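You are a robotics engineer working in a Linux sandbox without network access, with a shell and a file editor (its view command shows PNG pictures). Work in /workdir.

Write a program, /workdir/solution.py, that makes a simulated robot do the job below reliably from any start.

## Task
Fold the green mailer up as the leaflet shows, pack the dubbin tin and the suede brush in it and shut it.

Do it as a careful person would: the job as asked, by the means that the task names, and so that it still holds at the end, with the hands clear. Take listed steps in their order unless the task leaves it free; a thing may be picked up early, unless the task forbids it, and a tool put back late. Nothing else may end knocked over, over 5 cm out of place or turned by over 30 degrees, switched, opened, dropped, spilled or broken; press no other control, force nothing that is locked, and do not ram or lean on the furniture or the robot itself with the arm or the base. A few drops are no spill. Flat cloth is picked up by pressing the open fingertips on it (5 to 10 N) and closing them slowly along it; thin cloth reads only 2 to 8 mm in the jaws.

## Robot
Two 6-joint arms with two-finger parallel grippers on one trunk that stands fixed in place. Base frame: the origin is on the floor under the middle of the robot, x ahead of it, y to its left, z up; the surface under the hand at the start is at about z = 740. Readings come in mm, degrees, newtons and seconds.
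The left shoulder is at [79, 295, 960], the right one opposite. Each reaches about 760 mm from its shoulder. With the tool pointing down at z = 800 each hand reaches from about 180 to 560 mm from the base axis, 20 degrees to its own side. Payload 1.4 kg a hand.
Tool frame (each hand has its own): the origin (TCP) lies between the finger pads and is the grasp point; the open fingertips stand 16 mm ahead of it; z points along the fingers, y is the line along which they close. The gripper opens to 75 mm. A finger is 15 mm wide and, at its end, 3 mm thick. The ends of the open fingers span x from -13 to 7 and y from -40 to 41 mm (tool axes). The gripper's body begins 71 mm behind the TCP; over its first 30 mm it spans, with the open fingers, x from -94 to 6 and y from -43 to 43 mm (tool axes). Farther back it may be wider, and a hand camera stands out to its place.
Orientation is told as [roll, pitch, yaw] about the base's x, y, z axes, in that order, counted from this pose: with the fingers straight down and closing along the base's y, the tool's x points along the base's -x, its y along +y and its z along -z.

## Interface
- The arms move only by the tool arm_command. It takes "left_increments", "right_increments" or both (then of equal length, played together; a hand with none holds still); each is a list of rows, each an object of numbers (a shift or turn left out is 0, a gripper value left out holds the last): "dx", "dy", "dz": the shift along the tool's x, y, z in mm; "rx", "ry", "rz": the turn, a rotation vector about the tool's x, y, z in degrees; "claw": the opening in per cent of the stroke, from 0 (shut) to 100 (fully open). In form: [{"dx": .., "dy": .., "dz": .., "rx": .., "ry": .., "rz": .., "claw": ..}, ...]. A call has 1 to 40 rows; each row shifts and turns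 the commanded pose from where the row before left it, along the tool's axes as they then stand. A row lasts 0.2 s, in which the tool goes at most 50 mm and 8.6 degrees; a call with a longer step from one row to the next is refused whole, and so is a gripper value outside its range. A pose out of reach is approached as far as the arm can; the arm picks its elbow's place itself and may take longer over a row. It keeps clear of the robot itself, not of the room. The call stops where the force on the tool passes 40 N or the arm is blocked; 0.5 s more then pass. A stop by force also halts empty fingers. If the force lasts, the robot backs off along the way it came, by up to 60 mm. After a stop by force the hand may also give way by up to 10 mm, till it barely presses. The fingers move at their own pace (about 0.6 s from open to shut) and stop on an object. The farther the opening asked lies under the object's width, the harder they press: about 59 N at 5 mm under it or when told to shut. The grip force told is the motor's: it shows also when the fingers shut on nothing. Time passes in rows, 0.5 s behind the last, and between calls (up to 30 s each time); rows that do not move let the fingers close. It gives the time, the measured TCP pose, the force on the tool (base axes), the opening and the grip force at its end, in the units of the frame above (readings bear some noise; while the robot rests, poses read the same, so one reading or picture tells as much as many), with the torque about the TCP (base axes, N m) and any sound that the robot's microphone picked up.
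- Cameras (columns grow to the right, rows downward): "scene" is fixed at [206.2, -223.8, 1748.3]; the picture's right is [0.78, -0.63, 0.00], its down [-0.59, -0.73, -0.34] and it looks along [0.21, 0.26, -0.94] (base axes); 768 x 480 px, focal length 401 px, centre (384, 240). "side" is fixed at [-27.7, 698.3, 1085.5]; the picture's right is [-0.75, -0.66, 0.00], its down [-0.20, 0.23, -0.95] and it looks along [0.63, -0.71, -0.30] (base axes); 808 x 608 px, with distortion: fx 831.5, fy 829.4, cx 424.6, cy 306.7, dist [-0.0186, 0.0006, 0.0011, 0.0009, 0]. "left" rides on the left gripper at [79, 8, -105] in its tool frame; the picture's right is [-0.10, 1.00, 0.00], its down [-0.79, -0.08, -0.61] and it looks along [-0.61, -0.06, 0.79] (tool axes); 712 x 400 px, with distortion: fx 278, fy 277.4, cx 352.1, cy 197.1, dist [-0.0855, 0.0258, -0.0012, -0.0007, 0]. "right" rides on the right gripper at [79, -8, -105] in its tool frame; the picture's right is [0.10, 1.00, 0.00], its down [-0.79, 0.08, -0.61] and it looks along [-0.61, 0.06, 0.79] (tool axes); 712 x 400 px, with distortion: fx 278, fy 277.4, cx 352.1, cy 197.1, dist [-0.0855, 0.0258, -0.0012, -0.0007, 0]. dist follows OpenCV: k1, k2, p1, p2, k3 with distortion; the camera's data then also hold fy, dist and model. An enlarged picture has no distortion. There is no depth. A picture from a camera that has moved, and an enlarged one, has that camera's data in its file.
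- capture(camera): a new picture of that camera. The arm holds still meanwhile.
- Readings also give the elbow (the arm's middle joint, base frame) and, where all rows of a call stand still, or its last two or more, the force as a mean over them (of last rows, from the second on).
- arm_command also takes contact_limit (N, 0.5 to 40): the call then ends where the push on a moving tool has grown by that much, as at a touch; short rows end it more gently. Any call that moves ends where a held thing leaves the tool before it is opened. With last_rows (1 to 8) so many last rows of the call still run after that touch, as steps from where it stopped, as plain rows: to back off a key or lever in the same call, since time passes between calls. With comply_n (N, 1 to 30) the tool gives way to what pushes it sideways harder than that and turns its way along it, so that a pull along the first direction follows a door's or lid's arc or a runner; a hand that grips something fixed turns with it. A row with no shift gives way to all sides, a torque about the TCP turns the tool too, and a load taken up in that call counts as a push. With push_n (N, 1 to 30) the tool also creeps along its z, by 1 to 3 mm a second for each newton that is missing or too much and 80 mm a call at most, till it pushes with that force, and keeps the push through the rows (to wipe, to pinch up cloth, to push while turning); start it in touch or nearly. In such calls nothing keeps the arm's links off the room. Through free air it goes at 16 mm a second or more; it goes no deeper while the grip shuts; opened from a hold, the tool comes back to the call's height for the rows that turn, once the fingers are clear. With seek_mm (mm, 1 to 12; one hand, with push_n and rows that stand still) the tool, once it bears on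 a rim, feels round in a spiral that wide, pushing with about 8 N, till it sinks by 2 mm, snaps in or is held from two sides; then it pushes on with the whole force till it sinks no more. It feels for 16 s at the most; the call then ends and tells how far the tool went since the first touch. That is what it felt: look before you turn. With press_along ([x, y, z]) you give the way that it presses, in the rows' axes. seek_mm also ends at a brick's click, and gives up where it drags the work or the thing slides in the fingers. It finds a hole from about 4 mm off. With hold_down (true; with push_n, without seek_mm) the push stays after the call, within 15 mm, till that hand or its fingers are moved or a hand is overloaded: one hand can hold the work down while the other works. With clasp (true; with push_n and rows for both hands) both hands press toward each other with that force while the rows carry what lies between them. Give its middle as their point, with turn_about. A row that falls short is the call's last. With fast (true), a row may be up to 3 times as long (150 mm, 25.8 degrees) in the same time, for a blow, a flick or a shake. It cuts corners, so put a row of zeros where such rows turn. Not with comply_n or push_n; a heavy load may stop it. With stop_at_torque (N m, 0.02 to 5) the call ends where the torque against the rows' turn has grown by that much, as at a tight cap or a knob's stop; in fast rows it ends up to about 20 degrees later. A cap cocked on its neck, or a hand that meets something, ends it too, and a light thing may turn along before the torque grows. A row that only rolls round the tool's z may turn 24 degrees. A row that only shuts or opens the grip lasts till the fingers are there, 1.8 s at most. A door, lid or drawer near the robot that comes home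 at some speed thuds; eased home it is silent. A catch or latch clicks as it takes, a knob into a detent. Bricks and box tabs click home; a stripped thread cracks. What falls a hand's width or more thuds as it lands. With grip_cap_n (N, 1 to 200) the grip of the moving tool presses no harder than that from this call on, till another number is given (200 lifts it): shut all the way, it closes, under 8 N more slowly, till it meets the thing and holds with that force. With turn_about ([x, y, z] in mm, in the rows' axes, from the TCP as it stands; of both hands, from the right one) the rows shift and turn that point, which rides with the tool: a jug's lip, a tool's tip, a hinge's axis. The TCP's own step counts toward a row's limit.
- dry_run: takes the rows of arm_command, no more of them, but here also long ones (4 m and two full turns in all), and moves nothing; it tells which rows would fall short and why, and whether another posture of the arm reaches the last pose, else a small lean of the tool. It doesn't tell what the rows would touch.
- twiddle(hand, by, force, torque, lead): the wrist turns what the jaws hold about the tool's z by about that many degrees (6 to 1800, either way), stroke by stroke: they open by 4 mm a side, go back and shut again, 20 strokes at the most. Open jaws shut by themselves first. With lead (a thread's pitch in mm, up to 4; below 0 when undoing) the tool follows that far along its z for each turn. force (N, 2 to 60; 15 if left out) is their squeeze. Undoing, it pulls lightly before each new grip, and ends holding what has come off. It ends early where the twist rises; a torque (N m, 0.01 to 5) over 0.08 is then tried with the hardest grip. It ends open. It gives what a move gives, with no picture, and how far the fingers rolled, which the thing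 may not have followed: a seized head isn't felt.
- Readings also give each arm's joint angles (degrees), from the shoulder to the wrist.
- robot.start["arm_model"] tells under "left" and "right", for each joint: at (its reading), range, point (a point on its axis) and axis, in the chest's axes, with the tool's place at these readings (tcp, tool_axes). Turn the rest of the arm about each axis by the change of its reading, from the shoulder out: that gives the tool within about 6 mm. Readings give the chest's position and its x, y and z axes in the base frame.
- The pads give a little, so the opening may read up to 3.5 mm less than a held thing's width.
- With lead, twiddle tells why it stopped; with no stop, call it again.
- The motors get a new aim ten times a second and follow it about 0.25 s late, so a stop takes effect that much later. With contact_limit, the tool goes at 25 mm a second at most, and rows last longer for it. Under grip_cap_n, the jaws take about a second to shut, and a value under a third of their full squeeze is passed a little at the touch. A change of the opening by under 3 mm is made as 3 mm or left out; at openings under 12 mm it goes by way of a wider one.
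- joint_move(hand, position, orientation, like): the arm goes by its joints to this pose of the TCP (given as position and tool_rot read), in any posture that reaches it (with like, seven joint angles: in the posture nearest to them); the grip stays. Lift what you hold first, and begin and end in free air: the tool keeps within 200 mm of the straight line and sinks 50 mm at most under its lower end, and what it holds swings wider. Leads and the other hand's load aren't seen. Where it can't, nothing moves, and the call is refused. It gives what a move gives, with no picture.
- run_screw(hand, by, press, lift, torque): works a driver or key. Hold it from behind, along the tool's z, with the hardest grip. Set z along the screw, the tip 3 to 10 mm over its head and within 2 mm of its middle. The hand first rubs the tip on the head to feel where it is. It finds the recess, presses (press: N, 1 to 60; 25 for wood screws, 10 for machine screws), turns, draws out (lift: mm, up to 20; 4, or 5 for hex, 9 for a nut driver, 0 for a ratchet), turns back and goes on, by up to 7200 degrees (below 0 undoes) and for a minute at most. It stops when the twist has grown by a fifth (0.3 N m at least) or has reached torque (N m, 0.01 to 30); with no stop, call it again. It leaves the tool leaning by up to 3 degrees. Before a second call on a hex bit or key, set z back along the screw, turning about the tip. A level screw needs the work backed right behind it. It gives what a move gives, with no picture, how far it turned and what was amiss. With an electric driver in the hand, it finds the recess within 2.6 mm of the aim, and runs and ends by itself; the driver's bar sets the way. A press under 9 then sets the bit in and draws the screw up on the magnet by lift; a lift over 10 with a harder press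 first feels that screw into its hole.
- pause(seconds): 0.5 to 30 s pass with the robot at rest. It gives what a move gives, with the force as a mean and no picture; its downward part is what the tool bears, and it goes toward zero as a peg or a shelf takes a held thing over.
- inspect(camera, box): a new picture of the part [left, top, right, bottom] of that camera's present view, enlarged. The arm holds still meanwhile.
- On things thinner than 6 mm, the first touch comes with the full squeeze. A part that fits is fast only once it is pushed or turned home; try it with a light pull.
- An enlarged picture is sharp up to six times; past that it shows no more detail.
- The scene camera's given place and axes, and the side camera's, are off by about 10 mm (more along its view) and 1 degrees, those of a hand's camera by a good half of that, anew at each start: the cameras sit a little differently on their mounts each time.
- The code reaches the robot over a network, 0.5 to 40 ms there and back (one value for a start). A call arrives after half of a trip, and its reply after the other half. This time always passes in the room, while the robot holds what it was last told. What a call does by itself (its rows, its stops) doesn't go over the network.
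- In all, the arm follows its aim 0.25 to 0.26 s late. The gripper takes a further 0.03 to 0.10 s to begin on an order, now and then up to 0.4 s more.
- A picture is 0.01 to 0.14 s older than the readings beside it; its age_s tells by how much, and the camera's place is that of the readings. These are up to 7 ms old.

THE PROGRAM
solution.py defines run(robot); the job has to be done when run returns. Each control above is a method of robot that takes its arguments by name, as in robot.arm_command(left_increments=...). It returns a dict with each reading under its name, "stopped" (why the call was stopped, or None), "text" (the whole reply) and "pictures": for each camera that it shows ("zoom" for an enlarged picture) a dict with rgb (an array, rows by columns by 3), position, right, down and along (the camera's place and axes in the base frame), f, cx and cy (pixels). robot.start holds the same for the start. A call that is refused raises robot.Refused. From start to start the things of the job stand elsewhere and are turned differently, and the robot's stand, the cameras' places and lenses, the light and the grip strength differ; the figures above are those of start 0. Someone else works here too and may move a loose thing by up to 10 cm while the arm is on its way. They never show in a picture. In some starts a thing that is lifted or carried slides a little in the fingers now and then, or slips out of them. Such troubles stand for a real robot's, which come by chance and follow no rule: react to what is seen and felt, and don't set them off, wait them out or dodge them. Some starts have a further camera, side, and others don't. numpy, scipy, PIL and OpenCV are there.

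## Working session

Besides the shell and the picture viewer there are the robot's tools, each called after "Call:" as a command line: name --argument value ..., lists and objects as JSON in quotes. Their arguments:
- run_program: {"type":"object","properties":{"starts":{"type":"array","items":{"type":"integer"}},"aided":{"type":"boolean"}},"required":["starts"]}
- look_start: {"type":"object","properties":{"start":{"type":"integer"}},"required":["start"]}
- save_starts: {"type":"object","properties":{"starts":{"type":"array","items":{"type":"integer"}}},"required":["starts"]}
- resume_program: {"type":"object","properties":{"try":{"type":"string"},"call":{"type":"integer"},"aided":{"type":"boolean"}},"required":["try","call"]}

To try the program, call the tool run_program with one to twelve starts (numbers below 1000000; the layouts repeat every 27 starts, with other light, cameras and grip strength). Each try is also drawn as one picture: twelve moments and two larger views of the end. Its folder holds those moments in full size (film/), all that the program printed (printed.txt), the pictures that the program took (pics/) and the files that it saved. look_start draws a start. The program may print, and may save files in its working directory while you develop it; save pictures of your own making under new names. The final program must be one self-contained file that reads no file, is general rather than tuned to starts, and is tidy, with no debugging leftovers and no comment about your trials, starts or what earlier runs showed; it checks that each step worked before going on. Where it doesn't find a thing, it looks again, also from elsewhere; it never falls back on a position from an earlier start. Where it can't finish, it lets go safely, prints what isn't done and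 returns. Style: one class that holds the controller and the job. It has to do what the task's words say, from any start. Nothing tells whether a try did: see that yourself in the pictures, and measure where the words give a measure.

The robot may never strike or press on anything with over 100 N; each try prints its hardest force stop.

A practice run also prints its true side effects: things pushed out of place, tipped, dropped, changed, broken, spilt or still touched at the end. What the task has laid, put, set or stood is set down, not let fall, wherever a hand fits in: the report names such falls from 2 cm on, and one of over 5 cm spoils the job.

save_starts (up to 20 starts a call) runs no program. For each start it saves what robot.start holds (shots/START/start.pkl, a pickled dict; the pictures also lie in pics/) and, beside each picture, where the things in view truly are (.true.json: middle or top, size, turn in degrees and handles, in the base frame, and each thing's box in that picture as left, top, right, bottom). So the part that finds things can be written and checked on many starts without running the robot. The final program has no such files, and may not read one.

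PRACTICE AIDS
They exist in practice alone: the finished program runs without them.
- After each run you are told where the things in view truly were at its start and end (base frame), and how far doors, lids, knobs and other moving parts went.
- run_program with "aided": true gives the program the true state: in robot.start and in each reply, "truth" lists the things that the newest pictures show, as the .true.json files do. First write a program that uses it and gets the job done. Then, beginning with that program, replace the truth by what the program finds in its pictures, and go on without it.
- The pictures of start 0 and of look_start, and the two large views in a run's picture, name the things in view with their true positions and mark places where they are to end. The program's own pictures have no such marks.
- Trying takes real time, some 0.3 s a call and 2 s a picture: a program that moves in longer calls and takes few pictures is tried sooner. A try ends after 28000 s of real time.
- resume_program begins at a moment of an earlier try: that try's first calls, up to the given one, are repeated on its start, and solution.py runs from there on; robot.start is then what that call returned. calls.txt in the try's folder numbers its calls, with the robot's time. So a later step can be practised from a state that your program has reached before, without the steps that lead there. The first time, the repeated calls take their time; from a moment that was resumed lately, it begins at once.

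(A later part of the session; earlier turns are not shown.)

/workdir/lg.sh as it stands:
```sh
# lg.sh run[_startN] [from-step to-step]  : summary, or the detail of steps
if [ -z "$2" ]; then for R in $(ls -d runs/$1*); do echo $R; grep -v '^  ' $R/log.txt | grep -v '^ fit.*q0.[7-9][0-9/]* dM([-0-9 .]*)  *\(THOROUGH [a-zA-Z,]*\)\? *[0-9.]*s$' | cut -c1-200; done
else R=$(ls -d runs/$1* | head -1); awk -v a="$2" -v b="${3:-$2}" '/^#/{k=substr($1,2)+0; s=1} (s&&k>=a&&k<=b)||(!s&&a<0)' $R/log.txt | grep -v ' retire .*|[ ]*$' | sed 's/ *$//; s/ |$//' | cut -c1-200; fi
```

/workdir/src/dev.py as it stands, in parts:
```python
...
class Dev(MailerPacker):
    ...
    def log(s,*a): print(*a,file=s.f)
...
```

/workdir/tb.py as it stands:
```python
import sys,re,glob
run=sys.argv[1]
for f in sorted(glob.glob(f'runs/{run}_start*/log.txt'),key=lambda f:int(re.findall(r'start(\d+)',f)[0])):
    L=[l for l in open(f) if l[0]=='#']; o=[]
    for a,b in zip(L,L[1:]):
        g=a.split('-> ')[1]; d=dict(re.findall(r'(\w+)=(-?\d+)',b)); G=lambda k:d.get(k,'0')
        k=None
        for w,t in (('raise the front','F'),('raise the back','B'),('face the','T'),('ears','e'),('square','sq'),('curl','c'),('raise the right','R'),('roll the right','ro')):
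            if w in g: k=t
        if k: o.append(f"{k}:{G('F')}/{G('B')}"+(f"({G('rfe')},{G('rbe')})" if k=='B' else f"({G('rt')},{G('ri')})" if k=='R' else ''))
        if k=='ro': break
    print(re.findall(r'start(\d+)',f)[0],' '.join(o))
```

```bash
cd /workdir && F='retire\|clear_hands\|hold_base.fly\|hold_base.pin.t'; sh lg.sh 089_start22 19 19 | grep -v "$F" | cut -c1-170; sh lg.sh 089_start22 23 23 | grep -v "$F"| tail -9 | cut -c1-170;  sh lg.sh 089_start22 10 10 | grep -v "$F"| sed -n '/sweep/,$p' | cut -c1-130; python3 tb.py 089
```

```text
#19 t815.1 [F=87 B=83 lfe=89 lbe=88 rfe=97 rbe=81 ro=50 rt=50 ri=14 M=440,-45,-88] -> roll the right wall in
  fit50 left q0.95/147 dM(-2 -0 -0.3) [-0.2  0.5 -0.1  0.8  1.9 -1.3]   0.1s
  [825] l hold_base (43 -10 61) e(-1 5 -1) F(1 1 1) o0
  [827] l hold_base.pin. (36 -6 16) e(0 2 -1) F(0 -1 0) o0
  [828] l hold_base.pin. (35 -4 6) e(0 0 0) F(2 -2 1) o0 | M=440,-46,-88 stopped in row 6 (left hand): the force
  [831] l hold_base.pin. (36 -6 2) e(18 -19 -14) F(3 -3 16) o0
  [834] r fly (150 -19 122) e(0 4 -2) F(0 0 1) o48 H15
  [835] r fly (150 -19 122) e(0 4 -2) F(0 1 1) o48 H16
  [836] r fly (150 -15 118) e(0 0 2) F(1 -3 -1) o48 H16
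  fit51 right q0.85/131 dM(-2 1 -0.1) [-0.8  0.1  0.5  0.   1.3 -0.8]   0.1s
  [840] r fly (188 -4 36) e(-3 -3 2) F(0 0 0) o48 H16
  [841] r fly (188 -4 36) e(-3 -3 2) F(1 -1 2) o48 H16
  [842] r fly (185 -4 38) e(0 -3 0) F(-1 0 0) o48 H15
  [844] r press (115 -9 38) e(3 2 0) F(1 1 0) o48 H16 | B=82 rbe=87 ro=77 rt=59
  [846] r press (89 -9 38) e(-2 2 0) F(4 -2 2) o48 H14 | rbe=92 ro=91 rt=58
  [847] r press (90 -6 33) e(4 -1 -2) F(1 -1 1) o44 H15 | rt=74 ri=22
  [848] r press (90 -4 30) e(6 -3 -4) F(2 -3 3) o40 H16 | B=83 rt=84 ri=31
  [849] r press (90 -1 21) e(6 -6 -5) F(2 -1 4) o36 H15 | B=84 rfe=96 ro=90 rt=89 ri=47
  [849] r press (90 -2 14) e(5 -5 -5) F(2 -2 4) o33 H16 | rfe=93 rbe=90 rt=92 ri=55
  [850] r  (82 -1 14) e(0 0 0) F(4 -1 0) o8 H2 | F=86 B=85 lo=1 rfe=90 rt=69 ri=111 M=441,-44,-88 stopped in row 2 (left hand): the force
  [853] l hold_down.bear (-38 -5 3) e(-16 -20 -15) F(0 -1 16) o0 H4 | M=441,-43,-88
  [855] r  (82 -1 14) e(3 -6 -2) F(1 4 4) o8 H16 | ri=112
  [857] r seat_tabs.jaws (81 0 15) e(4 -7 -3) F(0 0 1) o17 H16 | rfe=89 rbe=89 ro=89 rt=70 ri=100
  [858] r seat_tabs (79 -5 23) e(3 -2 3) F(2 2 -2) o16 H16 | rfe=90 rbe=90 ro=90 ri=98
  [860] r seat_tabs.grip (79 -5 23) e(2 -2 3) F(1 3 0) o13 H15 | rfe=91 ri=102
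  [863] r seat_tabs (80 -4 16) e(2 -3 -5) F(2 -3 12) o14 H15 | ri=103
  [865] r seat_tabs.jaws (81 -3 17) e(1 -4 -6) F(0 1 1) o22 H16 | rfe=89 rbe=89 ro=88 ri=96
  [866] r seat_tabs (78 -4 68) e(4 -3 2) F(1 0 -1) o22 H14 | rbe=82 ro=52 rt=52 ri=64
  [868] r seat_tabs.jaws (78 -6 69) e(3 -1 1) F(-1 2 -2) o0 H15
  [869] r seat_tabs.fly (79 -8 65) e(2 1 -1) F(0 0 2) o0 H15
  [871] r seat_tabs (78 -8 53) e(0 0 0) F(1 -3 2) o0 H15 | rbe=85 ro=53 ri=68 stopped in row 7 (right hand): the force
  [872] r seat_tabs (80 -4 69) e(1 -3 1) F(-1 0 -1) o0 H16 | B=84 rbe=82 ro=52 ri=64
  [873] r seat_tabs.jaws (81 -5 69) e(1 -2 1) F(0 1 -1) o16 H15
  [876] r seat_tabs (75 -8 50) e(0 0 0) F(1 -8 15) o16 H8 | B=86 rbe=100 ro=60 rt=56 stopped in row 9 (right hand): the force
!! roll the right wall in: the right hand was stopped
 fit52 scene q0.78/332 dM(-2 0 -0.2)  OFF rfe:97/89  2.5s
 fit53 scene q0.78/332 dM(-2 0 -0.2)  OFF rfe:97/89 THOROUGH F 0.6s
  [1095] l seat_tabs (84 -7 68) e(1 0 2) F(0 0 -1) o22 H15 | lbe=88 lo=52 lt=56 li=64
  [1097] l seat_tabs.jaws (85 -7 68) e(0 0 2) F(0 1 -1) o0 H14
  [1098] l seat_tabs.fly (86 -9 65) e(-2 2 -1) F(0 -1 0) o0 H14
  [1100] l seat_tabs (85 -8 54) e(0 0 0) F(0 0 5) o0 H13 | lt=57 li=65 stopped in row 7 (left hand): the force
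  [1100] l seat_tabs (83 -6 66) e(2 -1 4) F(0 0 -2) o0 H16 | lt=56 li=64
  [1101] l seat_tabs.jaws (84 -6 67) e(1 -1 3) F(-1 1 -1) o16 H16
  [1104] l seat_tabs (84 -7 51) e(0 0 0) F(2 -5 16) o16 H9 | lfe=102 lbe=100 lo=56 lt=38 li=85 stopped in row 9 (left hand): the force
!! roll the left wall in: the left hand was stopped
 fit65 scene q0.89/250 dM(-2 -0 0.3)  OFF rbe:80/89 rsum:195/179  2.3s
  [353] r sweep_wall (27 -91 8) e(-2 -1 2) F(-1 -2 -2) o0 H17 | F=24
  [354] r sweep_wall.ste (26 -87 15) e(-3 3 5) F(0 -3 -2) o0 H16 | F=32
  [355] r sweep_wall.ste (26 -81 22) e(-3 4 5) F(0 -4 -2) o0 H17 | F=43
  [355] r sweep_wall.ste (25 -75 28) e(-3 5 6) F(1 -4 -2) o0 H17 | F=53
  [356] r sweep_wall.ste (25 -69 28) e(-3 8 10) F(0 -6 -1) o0 H16 | F=59
  [357] r sweep_wall.ste (24 -68 29) e(-2 10 13) F(1 -5 -4) o0 H17 | F=60
  [358] r sweep_wall.ste (24 -67 30) e(-2 11 14) F(1 -4 -6) o0 H18 | F=62
  [359] r sweep_wall.ste (24 -58 35) e(-1 11 13) F(0 -3 -5) o0 H16 | F=80
  [360] r sweep_wall.ste (24 -48 39) e(-1 12 13) F(0 -4 -6) o0 H18 | F=94
  [360] r sweep_wall.ste (24 -28 46) e(-1 3 2) F(1 -2 0) o0 H18 | F=108
  [361] r sweep_wall.ste (25 -31 41) e(0 0 0) F(1 0 1) o0 H18 | F=55
  [362] r sweep_wall.ste (24 -35 38) e(0 0 -1) F(1 0 1) o0 H18
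  [363] r sweep_wall.ste (24 -26 34) e(1 -3 -3) F(3 -1 0) o0 H18
  [364] r sweep_wall.ste (24 -21 27) e(1 -5 -3) F(2 -2 0) o0 H18
  [365] r sweep_wall (27 -12 5) e(-3 -11 20) F(3 -1 2) o0 H18
  [367] r set_wall (28 -10 1) e(-3 -12 25) F(-1 -6 12) o0 H18
  wait 8
  [377] r set_wall (22 -114 43) e(3 -18 32) F(-2 0 -1) o0 H18 | F=41 M=430,-8,-2
  [380] l lift (-1 27 122) e(1 3 7) F(-1 0 -1) o0 H3
 fit26 scene q0.96/239 dM(-3 -1 0.1)  OFF B:28/32 lid:29/24  2.3s
0 F:87/26 B:83/67(-12,0) B:83/85(-12,-6) T:83/86 e:77/74 e:77/75 c:77/75 sq:88/85 R:87/84(52,14) ro:88/88
5 F:88/35 B:82/88(-15,-13) T:82/89 e:77/78 e:77/88 c:77/88 sq:88/88 R:88/86(44,22) ro:88/88
7 F:88/28 B:83/86(-14,-9) T:83/87 e:77/78 e:77/77 c:77/77 sq:88/86 R:88/84(50,15) ro:88/88
9 F:87/32 B:83/87(-13,-11) T:83/88 e:77/77 e:77/76 c:77/76 sq:88/88 R:87/85(54,9) ro:88/88
11 F:87/34 B:85/83(-13,0) T:85/83 e:77/73 e:78/74 c:78/74 sq:88/80 c:88/79 R:88/81(45,11) ro:88/88
20 
22 F:41/32 F:87/32 B:82/86(-12,-9) T:82/87 e:75/78 e:79/74 c:79/74 sq:87/87 R:87/83(50,14) ro:86/86
24 F:45/33 F:87/33 B:82/88(-13,-14) T:82/89 e:78/79 e:79/79 c:79/79 sq:88/89 R:88/87(50,8) R:88/86(52,8) ro:88/88
25 F:39/30 F:88/30 B:81/87(-14,-12) T:81/88 e:79/78 e:78/78 c:78/78 sq:88/88 R:88/86(48,10) R:88/86(52,10) ro:88/88
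26 F:87/30 B:82/78(-13,0) B:82/86(-13,-7) T:82/86 e:79/76 e:77/77 c:77/77 sq:88/86 R:85/85(54,10) ro:88/88
```

```bash
cd /workdir && F='retire\|clear_hands\|hold_base'; sh lg.sh 089_start22 23 23 | grep -v "$F"| head -20 | cut -c1-150;  grep '^#1[5-9]\|^#2[0-3]' runs/089_start11/log.txt | cut -c1-170; sh lg.sh 089_start11 21 21 | grep -v "$F"| sed 's/ in=.*//' | cut -c1-150; grep '^ *fit' runs/089_start11/log.txt | sed -n '58,70p' | cut -c1-150
```

```text
#23 t1050.8 [F=88 B=88 lfe=89 lbe=88 lo=50 lt=50 li=18 rfe=89 rbe=89 ro=90 rt=80 ri=99 M=433,-46,-89] -> roll the left wall in
  fit63 right q0.84/124 dM(-2 -0 0.3) [-0.5 -0.4  1.1 -0.5  0.5 -1. ] OFF rbe:80/89 rsum:193/179  0.4s
  [1070] l fly (150 -18 121) e(0 3 -1) F(0 0 0) o48 H13
  fit64 left q0.88/123 dM(-2 -1 0.1) [ 0.2  0.8 -0.8  1.5  1.1 -1.1] OFF rbe:80/89 rsum:194/179  0.1s
  [1073] l fly (186 -9 38) e(-1 2 0) F(0 0 1) o48 H13
  [1076] l press (119 -11 39) e(-1 4 -1) F(1 -2 2) o48 H15 | lo=73 lt=59
  [1077] l press (91 -9 38) e(-4 2 0) F(4 -3 3) o48 H13 | lfe=90 lbe=90 lo=90 lt=56
  [1078] l press (91 -6 34) e(3 -1 -3) F(3 -2 2) o44 H16 | lt=74 li=23
  [1080] l press (92 -4 30) e(4 -3 -4) F(2 -1 2) o40 H13 | lfe=89 lbe=89 lo=88 lt=92 li=28
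  [1081] l press (91 -3 20) e(5 -4 -4) F(1 -1 4) o35 H17 | lfe=90 lbe=90 lo=90 lt=99 li=40
  [1082] l press (91 -3 13) e(4 -4 -4) F(1 -1 3) o34 H16 | li=47
  [1084] l  (85 -3 14) e(0 -4 -2) F(-1 3 4) o8 H14 | lt=70 li=110 M=434,-47,-89
  [1085] l seat_tabs.jaws (85 -2 15) e(0 -5 -3) F(-1 2 0) o16 H14 | li=109
  [1086] l seat_tabs (87 -5 24) e(-2 -2 2) F(-1 0 -2) o16 H15
  [1089] l seat_tabs.grip (85 -6 25) e(0 -1 1) F(1 0 1) o10 H16
  [1091] l seat_tabs (86 -5 16) e(-1 -2 -5) F(1 -3 11) o10 H14 | lt=69 li=110
  [1093] l seat_tabs.jaws (86 -4 17) e(-1 -3 -6) F(0 -1 1) o22 H16 | lfe=89 lbe=89 lo=89 lt=71 li=98
  [1095] l seat_tabs (84 -7 68) e(1 0 2) F(0 0 -1) o22 H15 | lbe=88 lo=52 lt=56 li=64
  [1097] l seat_tabs.jaws (85 -7 68) e(0 0 2) F(0 1 -1) o0 H14
  [1098] l seat_tabs.fly (86 -9 65) e(-2 2 -1) F(0 -1 0) o0 H14
#15 t681.6 [F=88 B=79 lid=-2 tk=-2 lfe=93 lbe=84 rfe=92 rbe=82 rt=18 ri=8 M=444,47,-92] -> raise the right wall
#16 t736.5 [F=88 B=81 lid=-2 tk=-2 lfe=93 lbe=84 rfe=92 rbe=82 ro=51 rt=45 ri=11 M=441,50,-91] -> roll the right wall in
#17 t791.7 [F=88 B=88 lid=-2 tk=-2 lfe=93 lbe=84 rfe=89 rbe=89 ro=90 rt=79 ri=100 M=440,50,-91] -> curl the left flap
#18 t838.5 [F=88 B=88 lid=-2 tk=-2 lfe=93 lbe=84 lt=18 li=8 rfe=89 rbe=89 ro=90 rt=79 ri=100 M=438,48,-92] -> raise the left wall
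#19 t892.9 [F=88 B=88 lid=-2 tk=-2 lfe=89 lbe=85 lo=50 lt=57 li=9 rfe=89 rbe=89 ro=90 rt=79 ri=100 M=435,46,-92] -> roll the left wall in
#20 t946.0 [F=89 B=89 lid=-2 tk=-2 lfe=90 lbe=89 lo=90 lt=81 li=98 rfe=90 rbe=90 ro=90 rt=79 ri=100 M=436,46,-92] -> pack the brush
#21 t990.4 [F=89 B=89 lid=-2 tk=-2 lfe=90 lbe=90 lo=90 lt=81 li=98 rfe=90 rbe=90 ro=90 rt=79 ri=100 M=438,46,-94] brush(31 5 15 1) -> roll the right wall in
#22 t1064.7 [F=90 B=89 lid=-2 tk=-2 lfe=90 lbe=90 lo=90 lt=81 li=98 rfe=89 rbe=89 ro=89 rt=86 ri=93 M=437,47,-94] brush(31 5 15 2) -> roll the right wall in
#23 t1134.5 [F=90 B=90 lid=-2 tk=-2 lfe=90 lbe=90 lo=90 lt=81 li=98 rfe=89 rbe=89 ro=89 rt=86 ri=93 M=436,48,-93] brush(31 5 15 1) -> pack the tin
#21 t990.4 [F=89 B=89 lid=-2 tk=-2 lfe=90 lbe=90 lo=90 lt=81 li=98 rfe=90 rbe=90 ro=90 rt=79 ri=100 M=438,46,-94] brush(31 5 15 1) -> roll the right w
  fit62 left q0.92/91 dM(3 7 1.7) [ 1.   1.  -1.   2.   1.3 -0.6] OFF rbe:82/90 rsum:158/179  0.1s
  [1006] r fly (150 -17 121) e(0 2 -1) F(1 -1 0) o48 H16
  fit63 right q0.63/98 dM(3 8 1.8) [ 1.9 -1.6  2.4 -5.2 -1.8 -0.4] OFF rbe:83/90 rsum:158/179  0.3s
  [1010] r fly (187 -8 28) e(-2 1 0) F(1 0 1) o48 H15 | M=439,46,-94
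  [1012] r press (119 -9 29) e(-1 2 -1) F(0 -1 0) o48 H16
  [1014] r press (90 -6 39) e(-3 -1 -1) F(4 -2 2) o49 H15
  [1015] r press (91 -5 35) e(3 -2 -4) F(2 -2 2) o44 H16
  [1016] r press (92 -5 29) e(4 -2 -3) F(1 -3 0) o40 H15
  [1017] r press (92 -6 17) e(4 -1 -1) F(2 -1 0) o36 H16
  [1018] r press (92 -7 10) e(3 0 -1) F(2 -1 1) o36 H15
  [1020] r  (87 -10 9) e(-2 3 3) F(-2 2 0) o9 H17 | ri=102
  [1020] r seat_tabs.jaws (87 -9 9) e(-2 2 3) F(-1 0 -1) o16 H16 | ri=100
  [1022] r seat_tabs (86 -7 23) e(1 0 3) F(0 0 -2) o16 H15
  [1024] r seat_tabs.grip (87 -7 23) e(0 0 3) F(-2 1 0) o9 H16 | rt=78 ri=102
  [1026] r seat_tabs (87 -7 19) e(-1 0 -8) F(2 -4 17) o9 H15 | rt=79
  [1027] r seat_tabs.jaws (88 -7 12) e(-2 0 -1) F(0 -1 0) o22 H16 | rt=78 ri=101
  [1029] r seat_tabs (86 -5 67) e(1 -2 3) F(0 0 -2) o22 H16
  [1031] r seat_tabs.jaws (87 -7 68) e(0 0 2) F(-2 2 -1) o0 H16
  [1032] r seat_tabs.fly (87 -7 66) e(-1 0 -2) F(0 0 2) o0 H14
  [1034] r seat_tabs (88 -7 55) e(0 0 0) F(3 -1 0) o0 H16 |  stopped in row 7 (right hand): the force
  [1035] r seat_tabs (86 -6 67) e(1 -1 3) F(0 0 -2) o0 H15
  [1036] r seat_tabs.jaws (86 -7 66) e(1 0 4) F(-3 1 -2) o16 H15
  [1039] r seat_tabs (87 -8 27) e(0 1 -1) F(0 1 1) o16 H14 | F=90
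  [1041] r seat_tabs.grip (87 -6 26) e(0 -1 0) F(1 -3 2) o9 H15 | rt=79 ri=102
  [1043] r seat_tabs (87 -7 22) e(-1 0 -11) F(3 -10 28) o9 H16
  [1044] r seat_tabs.jaws (86 -7 11) e(1 0 0) F(0 0 2) o22 H16 | rt=78 ri=101
  [1046] r seat_tabs (85 -4 67) e(2 -3 3) F(-1 0 -1) o22 H16
  [1048] r seat_tabs.jaws (85 -6 67) e(1 -1 3) F(0 0 -2) o0 H17
  [1049] r seat_tabs.fly (85 -7 64) e(1 0 0) F(0 0 0) o0 H16
  [1051] r seat_tabs (85 -6 53) e(0 0 0) F(1 -1 3) o0 H18 | rt=88 ri=93
  [1052] r seat_tabs (86 -5 65) e(1 -2 5) F(1 1 -1) o0 H15 | rfe=89 rbe=89 ro=89 rt=86
  [1054] r  (189 -16 138) e(1 -4 2) F(-2 2 0) o0 H16
  [1056] l free_base.lift (-53 -20 99) e(6 12 15) F(0 0 -1) o0 H1 | M=437,47,-94
  [1058] l free_base (-193 -36 160) e(3 -4 0) F(0 0 -2) o0 H2
 fit64 scene q0.89/184 dM(3 7 2.0)    2.4s
  find tin scene c1.28 [497. 366.   0.] true [502.0, 359.0, 750.0] 91.0 0
  fit58 left q0.87/133 dM(2 6 1.7) [ 1.3  1.  -0.9  2.   0.8 -0.5] OFF rbe:82/89  0.1s
 fit59 scene q0.92/170 dM(2 6 1.8)  OFF rbe:82/90 rsum:162/179  2.4s
  fit60 right q0.68/106 dM(2 8 1.7) [ 2.1 -1.5  2.4 -5.2 -2.1 -0.3] OFF rbe:82/90 rsum:163/179  0.4s
 fit61 scene q0.91/182 dM(3 7 1.8)  OFF rbe:82/90 rsum:158/179  0.1s
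  fit62 left q0.92/91 dM(3 7 1.7) [ 1.   1.  -1.   2.   1.3 -0.6] OFF rbe:82/90 rsum:158/179  0.1s
  fit63 right q0.63/98 dM(3 8 1.8) [ 1.9 -1.6  2.4 -5.2 -1.8 -0.4] OFF rbe:83/90 rsum:158/179  0.3s
 fit64 scene q0.89/184 dM(3 7 2.0)    2.4s
  fit65 left q0.98/84 dM(3 7 2.0) [ 1.   1.  -1.   2.   1.3 -0.6]   0.1s
  fit66 right q0.68/94 dM(4 8 1.9) [ 1.8 -1.7  2.4 -5.1 -1.5 -0.5]   0.3s
 fit67 scene q0.89/189 dM(3 7 1.3)    2.0s
 fit68 scene q0.89/182 dM(3 7 1.3)    0.1s
  fit69 left q0.75/102 dM(4 5 0.9) [ 1.3  0.7 -0.5  1.7  1.  -0.5] OFF  lsum:166/179  0.3s
 fit70 scene q0.89/190 dM(3 7 1.4)  OFF  lsum:164/179 rsum:166/179  0.1s
```

```bash
cd /workdir && grep -h -i 'click' runs/08[89]_start*/log.txt | sed 's/^ *\[[0-9]*\] [lr] //; s/ (.*|/ |/' | awk '{k=$1; n=gsub(/click/,"click"); print k, n}' | sort | uniq -c; grep -n "def line" -A6 src/dev.py | tail -2 | cut -c200-700; for f in runs/089_start{0,5,7,9,24,25,26}/log.txt; do grep -A3 'seat_tabs.grip' $f | grep 'seat_tabs\(.grip\)\? (.* [12][0-9]) ' | sed 's/^ *\[[0-9]*\] //; s/ e([^)]*)//; s/[lr][fb]e=[0-9]* //g' | cut -c1-90 | paste - - ; done
```

```text
     30 seat_tabs 2
      7 seat_tabs.grip 2

 if -side in s.busy else ''} |",s.delta(),(r.get('stopped') or '')[:40],r.get('heard') or '',*['SHORT '+str(r[k])[:90] for k in r if 'out of reach' in k])
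r seat_tabs.grip (85 -5 26) F(2 0 0) o9 H15 | ri=110  	r seat_tabs (86 -5 21) F(2 -5 16) o9 H17 | rt=79 ri=102  
l seat_tabs.grip (82 -8 25) F(0 1 0) o9 H14 | F=89 B=89 lt=81  click, click	l seat_tabs (84 -8 22) F(1 -4 8) o9 H20 | li=99 M=438,54,-89 stopped in row 8 (left hand):
r seat_tabs.grip (82 -6 24) F(0 2 1) o11 H15 | ro=90 rt=69 ri=105  	r seat_tabs (83 -5 17) F(2 -3 11) o11 H16 | rt=70 ri=106  
r seat_tabs.grip (84 -9 27) F(3 -3 3) o9 H16 | rt=69 ri=110  	r seat_tabs (86 -9 21) F(1 -11 28) o9 H15 | B=87 rt=81 ri=100  click, click
l seat_tabs.grip (85 -5 24) F(-2 3 0) o9 H15 | F=89 B=89 lt=81  click, click	l seat_tabs (87 -5 19) F(2 -7 21) o9 H15 |   
r seat_tabs.grip (85 -7 24) F(-2 4 1) o9 H17 | ri=110  	r seat_tabs (85 -6 17) F(3 -5 16) o10 H17 | F=88 B=87 rt=80 ri=100  click, click
l seat_tabs.grip (85 -7 24) F(1 0 0) o9 H15 | lt=77 M=438,-14,-88  	l seat_tabs (88 -7 18) F(0 -6 21) o9 H15 | F=89 B=89 lt=80 li=100  click, click
r seat_tabs.grip (84 -6 24) F(-1 3 0) o9 H17 | ri=110 M=446,-15,-88  	r seat_tabs (85 -6 19) F(4 -9 25) o9 H15 | B=87 rt=80 ri=100  click, click
l seat_tabs.grip (85 -7 23) F(-2 4 -1) o9 H15 | lt=79 li=101  	l seat_tabs (86 -6 19) F(1 -5 19) o9 H16 | F=89 B=89 lt=80 li=100  click, click
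r seat_tabs.grip (87 -7 24) F(1 1 0) o9 H16 | rt=69 ri=111  	r seat_tabs (88 -7 19) F(2 -7 21) o9 H17 | F=88 B=88 rt=80 ri=100  click, click
l seat_tabs.grip (83 -5 26) F(1 0 0) o9 H15 | F=89 B=89 lt=80  click, click	l seat_tabs (84 -4 20) F(4 -6 13) o9 H16 |   
r seat_tabs.grip (85 -7 23) F(0 1 1) o9 H17 | rt=69 ri=111  	r seat_tabs (87 -6 16) F(1 -4 11) o10 H16 | F=88 B=88 rt=80 ri=100  click, click
l seat_tabs.grip (84 -7 24) F(-2 2 -1) o9 H15 | lt=73 li=107  	l seat_tabs (85 -6 17) F(1 -4 12) o10 H18 | F=89 B=89 lt=80 li=100  click, click
r seat_tabs.grip (83 -7 24) F(1 -1 0) o9 H13 | ri=110  	r seat_tabs (84 -7 19) F(3 -5 18) o9 H16 | rt=80 ri=100  click, click
l seat_tabs.grip (82 -8 24) F(1 1 -1) o9 H15 | F=89 B=89 lt=81  click, click	l seat_tabs (81 -7 18) F(2 -4 12) o9 H15 |   
```

```bash
cd /workdir && F='retire\|clear_hands\|hold_base'; sh lg.sh 089_start25 32 33 | grep -v "$F"| sed 's/ in=.*brush([^)]*)//' | cut -c1-150 | grep -v '^#'; cat rep.py mk.py | cut -c1-200
```

```text
  [1620] r fly (-2 -69 131) e(2 -1 -1) F(0 -1 3) o0
  fit104 right q0.92/93 dM(4 16 1.9) [ 1.  -0.6  2.5 -6.3  0.6  2.5] OFF B:95/89 lid:78/82 tk:111/96 rfe:117/90 rbe:82/90 rw:106/114 lfe:83/90 lbe:5/9
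  [1622] r fly (-4 -36 112) e(4 0 0) F(-3 -2 0) o0
  [1626] r  (-3 -36 60) e(0 0 0) F(0 0 3) o0 | tk=95 rw=115 stopped in row 14 (right hand): the forc
  [1626] r  (-1 -36 60) e(-2 0 -3) F(-3 -3 1) o0 | tk=96 rw=102
  wait 6 | B=90 tk=95
  [1634] r  (2 -35 65) e(-3 0 3) F(0 0 -1) o0
  [1635] r  (0 -37 45) e(0 1 -3) F(0 -1 4) o0 | lid=92 tk=88
!! press the lid home: the fingertip does not meet the lid
 fit105 scene q0.79/183 dM(6 14 1.8)  OFF B:95/91 lid:78/92 tk:111/88 rfe:117/90 rbe:82/90 lfe:83/90 lbe:5/90  0.4s
  [1644] r fly (-1 -90 137) e(1 0 -2) F(0 -1 1) o0
  fit106 right q0.91/94 dM(6 14 1.7) [ 1.  -0.5  2.2 -6.   0.7  2.4] OFF B:95/91 lid:81/92 tk:111/88 rfe:117/90 rbe:82/90 lfe:83/90 lbe:5/90 THOROUGH 
  [1656] r fly (-2 -71 132) e(2 1 -2) F(-1 -2 0) o0
  fit107 right q0.94/85 dM(5 15 1.8) [ 1.  -0.6  2.3 -6.   0.6  2.4] OFF B:95/91 lid:81/92 tk:111/88 rfe:117/90 rbe:82/90 lfe:83/90 lbe:5/90  0.1s
  [1658] r fly (-3 -36 113) e(3 0 -1) F(-4 -1 0) o0
  [1662] r  (-3 -36 45) e(3 0 -3) F(-1 0 4) o0
!! press the lid home: the fingertip does not meet the lid
 fit108 scene q0.75/161 dM(6 14 1.7)  OFF B:95/91 lid:80/92 tk:111/88 rfe:117/90 rbe:82/90 lfe:83/90 lbe:5/90  0.4s
  [1671] r fly (-1 -91 137) e(1 1 -2) F(0 1 0) o0
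  fit109 right q0.91/96 dM(6 14 1.6) [ 1.  -0.5  1.9 -5.6  0.6  2.4] OFF B:95/91 lid:81/92 tk:111/88 rfe:117/90 rbe:82/90 lfe:83/90 lbe:5/90 THOROUGH 
"""helper: rep(file, old, new)"""
import glob
def rep(old,new,n=1):
    hits=[p for p in glob.glob('/workdir/src/*.py') if old in open(p).read()]
    assert len(hits)==1,(hits,old)
    s=open(hits[0]).read(); assert s.count(old)==n,(s.count(old),old)
    open(hits[0],'w').write(s.replace(old,new))
"""mk.py final | mk.py dev [stop-words] [run step [nsteps]]"""
import sys,glob,pickle,base64,zlib
src=''.join(open(f).read() for f in sorted(glob.glob('src/?_*.py')))
if sys.argv[1]=='dev':
    a=sys.argv[2:]; stop=a[0] if a else ''; res=''; last=200
    if len(a)>1:
        r=glob.glob(f'runs/{a[1]}*')[0]; t,D=pickle.load(open(f'{r}/s{a[2]}.pkl','rb')); res=base64.b64encode(zlib.compress(pickle.dumps(D))).decode()
        if len(a)>3: last=int(a[2])+int(a[3])
        print(r[5:],[l.split()[0] for l in open(r+'/calls.txt') if len(l.split())>1 and l.split()[1]==str(t)])
    src=src[:src.index('\n\ndef run(robot)')]+open('src/dev.py').read()+f'STOP={stop!r}; LAST={last}\nRESUME={res!r}\n'
import os
if sys.argv[1]=='dev' and os.environ.get('EXP'): src+=open('exp.py').read()
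compile(src,'s','exec'); open('solution.py','w').write(src)
```

```bash
cd /workdir && for s in 25 11; do awk '/^#/{split($0,a,"-> "); g=substr(a[2],1,14)} /^ fit.*scene/{match($0,/dM\([^)]*\)/); d=substr($0,RSTART+3,RLENGTH-4); if (g!=h) printf "%s:%s; ", g, d; h=g}' runs/089_start$s/log.txt; echo; echo; done; for s in 0 5 7 9 22 24 26; do grep '^ fit.*scene' runs/089_start$s/log.txt | sed -n '5p;$p' | grep -o 'dM([^)]*)' | tr '\n' ' '; echo; done; grep -h 'BEARINGS' runs/089_start{25,11}/log.txt
```

```text
set the brush :-4 -3 0.6; turn the blank:-4 -3 0.9; slide the blan:-3 -1 0.9; turn the blank:-3 -1 0.1; slide the blan:-2 -1 0.4; lift the tuck :-2 1 0.5; break the wall:-3 2 0.9; raise the fron:-2 3 0.3; raise the back:-2 5 0.8; turn the box t:-0 6 0.9; fold the right:1 5 0.8; fold the left :3 7 1.0; curl the right:3 6 1.2; square the wal:4 7 0.8; raise the righ:4 7 1.1; roll the right:5 9 1.3; curl the left :5 10 1.0; raise the left:6 9 0.8; roll the left :5 9 0.8; pack the brush:-20 20 42.7; turn the box t:3 9 2.3; pack the tin:6 10 1.2; fold the right:6 11 0.7; fold the left :6 11 1.1; turn the box s:5 14 1.3; push the brush:5 13 1.4; bend the tuck :5 15 1.2; close the lid:5 14 1.9; press the lid :5 15 1.8; 

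set the brush :-1 -1 0.6; turn the blank:72 38 -40.7; slide the blan:-3 -0 0.2; turn the blank:-4 -0 0.7; slide the blan:-3 -0 1.1; lift the tuck :-3 1 1.1; break the wall:-1 2 1.2; raise the fron:-1 2 1.3; raise the back:-3 1 1.4; turn the box t:-0 4 0.9; fold the right:-0 4 0.9; fold the left :1 5 1.1; curl the right:1 6 1.4; square the wal:1 6 1.5; curl the right:1 6 1.8; raise the righ:1 6 1.2; roll the right:2 6 1.3; curl the left :2 7 2.1; raise the left:2 7 1.9; roll the left :2 6 1.8; pack the brush:3 7 1.8; roll the right:3 7 2.0; pack the tin:3 7 1.3; fold the right:3 6 2.0; fold the left :3 7 1.4; turn the box s:4 7 1.2; push the brush:3 7 1.3; bend the tuck :3 7 1.4; close the lid:4 7 1.0; press the lid :5 8 1.2; 

dM(2 -1 -0.3) dM(3 -3 -0.6) 
dM(-2 -1 0.5) dM(4 2 -0.0) 
dM(-4 3 -0.5) dM(4 -1 0.5) 
dM(-2 2 -0.0) dM(8 -4 -0.2) 
dM(-5 0 -0.2) dM(-1 1 0.5) 
dM(-2 -2 0.7) dM(6 6 0.7) 
dM(-3 -0 -0.5) dM(-3 2 -0.9) 
BEARINGS edge 240.0 end 388.0 hub [420. -14.] desk [445. -14.] berth [420   0   0] mount [ 3.8 -1.9  0.9] [ 4.5 -5.7  0.7] err [ 0.2 -3.7  4.9 -5.1 -0.4  1.8 -0.8  1.8 -2.   1.7  0.7  3.7]
BEARINGS edge 296.0 end 444.0 hub [420.  40.] desk [445.  40.] berth [420.  41. 180.] mount [-2.3  2.4  2.1] [ 2.1  3.5 -1.3] err [ 1.4 -3.   4.3 -4.7 -1.3  0.   0.4  1.5 -1.8  1.7  0.5 -0.4]
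```

```bash
cd /workdir && for s in 0 5 7 9 11 22 24 25 26; do echo -n "$s: "; awk '/^#/{split($0,a,"-> "); g=a[2]} /hold_base.pin.*stopped|^ *\[[0-9]*\] [lr] touch .*stopped/{match($0,/\([^)]*\)/); split(substr($0,RSTART+1,RLENGTH-2),p," "); if (g~/ears|square|roll|raise the (right|left)|curl/) printf "%s%s%s ", $2, ($3~/hold/?"":"t"), p[3]} /press the lid home$/{pl=1} pl&&/\] r  \(.*lid=9[12]/{match($0,/\([^)]*\)/); split(substr($0,RSTART+1,RLENGTH-2),p," "); printf "LID%s ", p[3]}' runs/089_start$s/log.txt; echo; done
```

```text
0: l3 r3 l3 rt0 l4 l4 rt2 l4 r5 lt0 r5 lt1 r6 LID49 
5: l4 r4 l5 rt0 l5 l5 rt0 l6 r4 lt2 r5 lt1 r4 LID51 
7: l5 r5 l5 rt0 l5 l6 rt2 l5 r5 lt2 r5 lt1 r5 LID52 
9: l2 r4 l2 rt0 l3 l3 rt1 l3 r4 lt-1 r5 lt-1 r4 LID48 
11: l3 r3 l3 rt-1 l3 l4 rt-1 l4 rt1 l4 r5 lt1 r5 lt2 r5 l5 l5 LID49 
22: l5 r4 l5 rt0 l5 l6 rt1 l6 l7 r5 lt2 r5 lt2 r5 r4 LID51 
24: l6 r4 l6 rt0 l5 l6 rt1 l6 rt1 l6 r4 lt2 r4 lt2 r5 LID49 
25: l5 r5 l6 rt0 l6 l7 rt1 l7 rt0 l7 r3 lt3 r4 lt1 r4 LID45 
26: l6 r4 l5 rt0 l6 l6 rt1 l6 r5 lt3 r5 lt2 r4 LID52 
```

```bash
cd /workdir && cat > tk3.py <<'E'
import re,glob,numpy as np,collections
R=collections.defaultdict(list)
for f in sorted(glob.glob('runs/08[5-9]_start*/log.txt')):
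    for m in re.finditer(r'find (\w+) (\w+) c([\d.]+) \[\s*([-\d.]+)\s+([-\d.]+)\s+([-\d.]+)\s*\] true \[([-\d.]+), ([-\d.]+), ([-\d.]+)\]',open(f).read()):
        n,cam,c,x,y,w,X,Y,Z=m.groups(); e=np.hypot(float(x)-float(X),float(y)-float(Y))
        R[n,cam=='scene','box' if float(Z) in(753,755) else 'out','ok' if e<30 else 'far'].append(float(c))
for k,v in sorted(R.items()): print(k,len(v),np.sort(v)[:5],np.sort(v)[-2:])
E
python3 tk3.py; cat st.py | cut -c1-250; cat refit.py | head -20 | cut -c1-250; ls -d runs/08[5-9]_start* | sed 's/.*start//' | sort -n | uniq | tr '\n' ' '
```

```text
('brush', False, 'out', 'far') 10 [0.33 0.34 0.4  0.41 0.59] [0.87 0.88]
('brush', False, 'out', 'ok') 88 [0.7  0.71 0.77 0.77 0.8 ] [1.77 1.8 ]
('brush', True, 'box', 'ok') 18 [1.13 1.16 1.22 1.29 1.39] [1.66 1.68]
('brush', True, 'out', 'far') 3 [0.38 0.4  0.75] [0.4  0.75]
('brush', True, 'out', 'ok') 138 [0.66 0.67 0.68 0.68 0.71] [1.82 1.83]
('tin', False, 'out', 'far') 2 [0.84 1.09] [0.84 1.09]
('tin', False, 'out', 'ok') 73 [0.89 0.91 0.99 1.12 1.17] [1.64 1.66]
('tin', True, 'box', 'ok') 17 [1.37 1.45 1.59 1.63 1.65] [1.76 1.82]
('tin', True, 'out', 'far') 4 [0.5  0.64 0.64 0.81] [0.64 0.81]
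('tin', True, 'out', 'ok') 129 [0.38 0.91 0.93 1.14 1.22] [1.74 1.74]
"""st.load(run,k) -> packer (current src) with the state saved before step k"""
import pickle,glob,numpy as np,dry
S=dry.S; np.set_printoptions(precision=0,suppress=True,linewidth=200)
def load(run,k):
    t,D=pickle.load(open(f'runs/{run}/s{k}.pkl','rb')); s=S.MailerPacker(dry.Rb); p=D.pop('scene'); p['rgb']=np.zeros(p.pop('shape'),np.uint8); s.__dict__.update(D); s.room=s.room.astype(np.float32); s.scene=s.prepare(p); return s
def plan(s):
    o=[]
    for i in range(14):
        try: st=s.next_step()
        except LookupError as e: o.append('!!'+str(e)); break
        s.tries[st[0]]+=1; n=st[1].__name__
        if n=='park': p=s.parking(st[2])[0]; o.append(f'{st[2]}{s.things[st[2]]}>{p}'); s.things[st[2]]=p
        elif n=='turn_blank':
            side,R,path,pose=st[2:]; s.state[:3]=pose; o.append(f"T{S.HANDS[side][0]}c{np.degrees(np.arctan2(R[1,0],R[0,0]))%360:.0f}{path[0,:2]}{path[-1,:2]}={pose}")
        elif n=='drag_blank': s.state[:2]=st[2][:2]; o.append(f'D{s.state[:2]}')
        else: break
    return ' '.join(o).replace('.','')
if __name__=='__main__':
    import sys
    for r in sorted(glob.glob('runs/'+sys.argv[1]+'*')):
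        s=load(r[5:],0); print(r[5:],s.state[:3],s.berth,plan(s))
"""load(run,n) -> (packer, view, pkl)"""
import pickle,glob,sys,numpy as np,cv2
src=''.join(open(f).read() for f in sorted(glob.glob('/workdir/src/?_*.py'))); S=type(sys)('S'); exec(compile(src,'S','exec'),S.__dict__)
np.set_printoptions(precision=1,suppress=True,linewidth=200)
class Rb: start=pickle.load(open('/workdir/shots/0/start.pkl','rb'))
def load(run,n):
    D=pickle.load(open(glob.glob(f'/workdir/runs/{run}*/f{n}.pkl')[0],'rb')); m=S.MailerPacker(Rb); m.reply=D['reply']; m.mount=D['mount']; m.state,m.spread=[a.copy() for a in D['before']]
    raw=dict(D['raw']); raw['rgb']=cv2.imdecode(raw['png'],1); return m,m.prepare(raw,D['side']),D
0 2 3 4 5 6 7 9 11 14 17 18 19 20 22 24 25 26 
```

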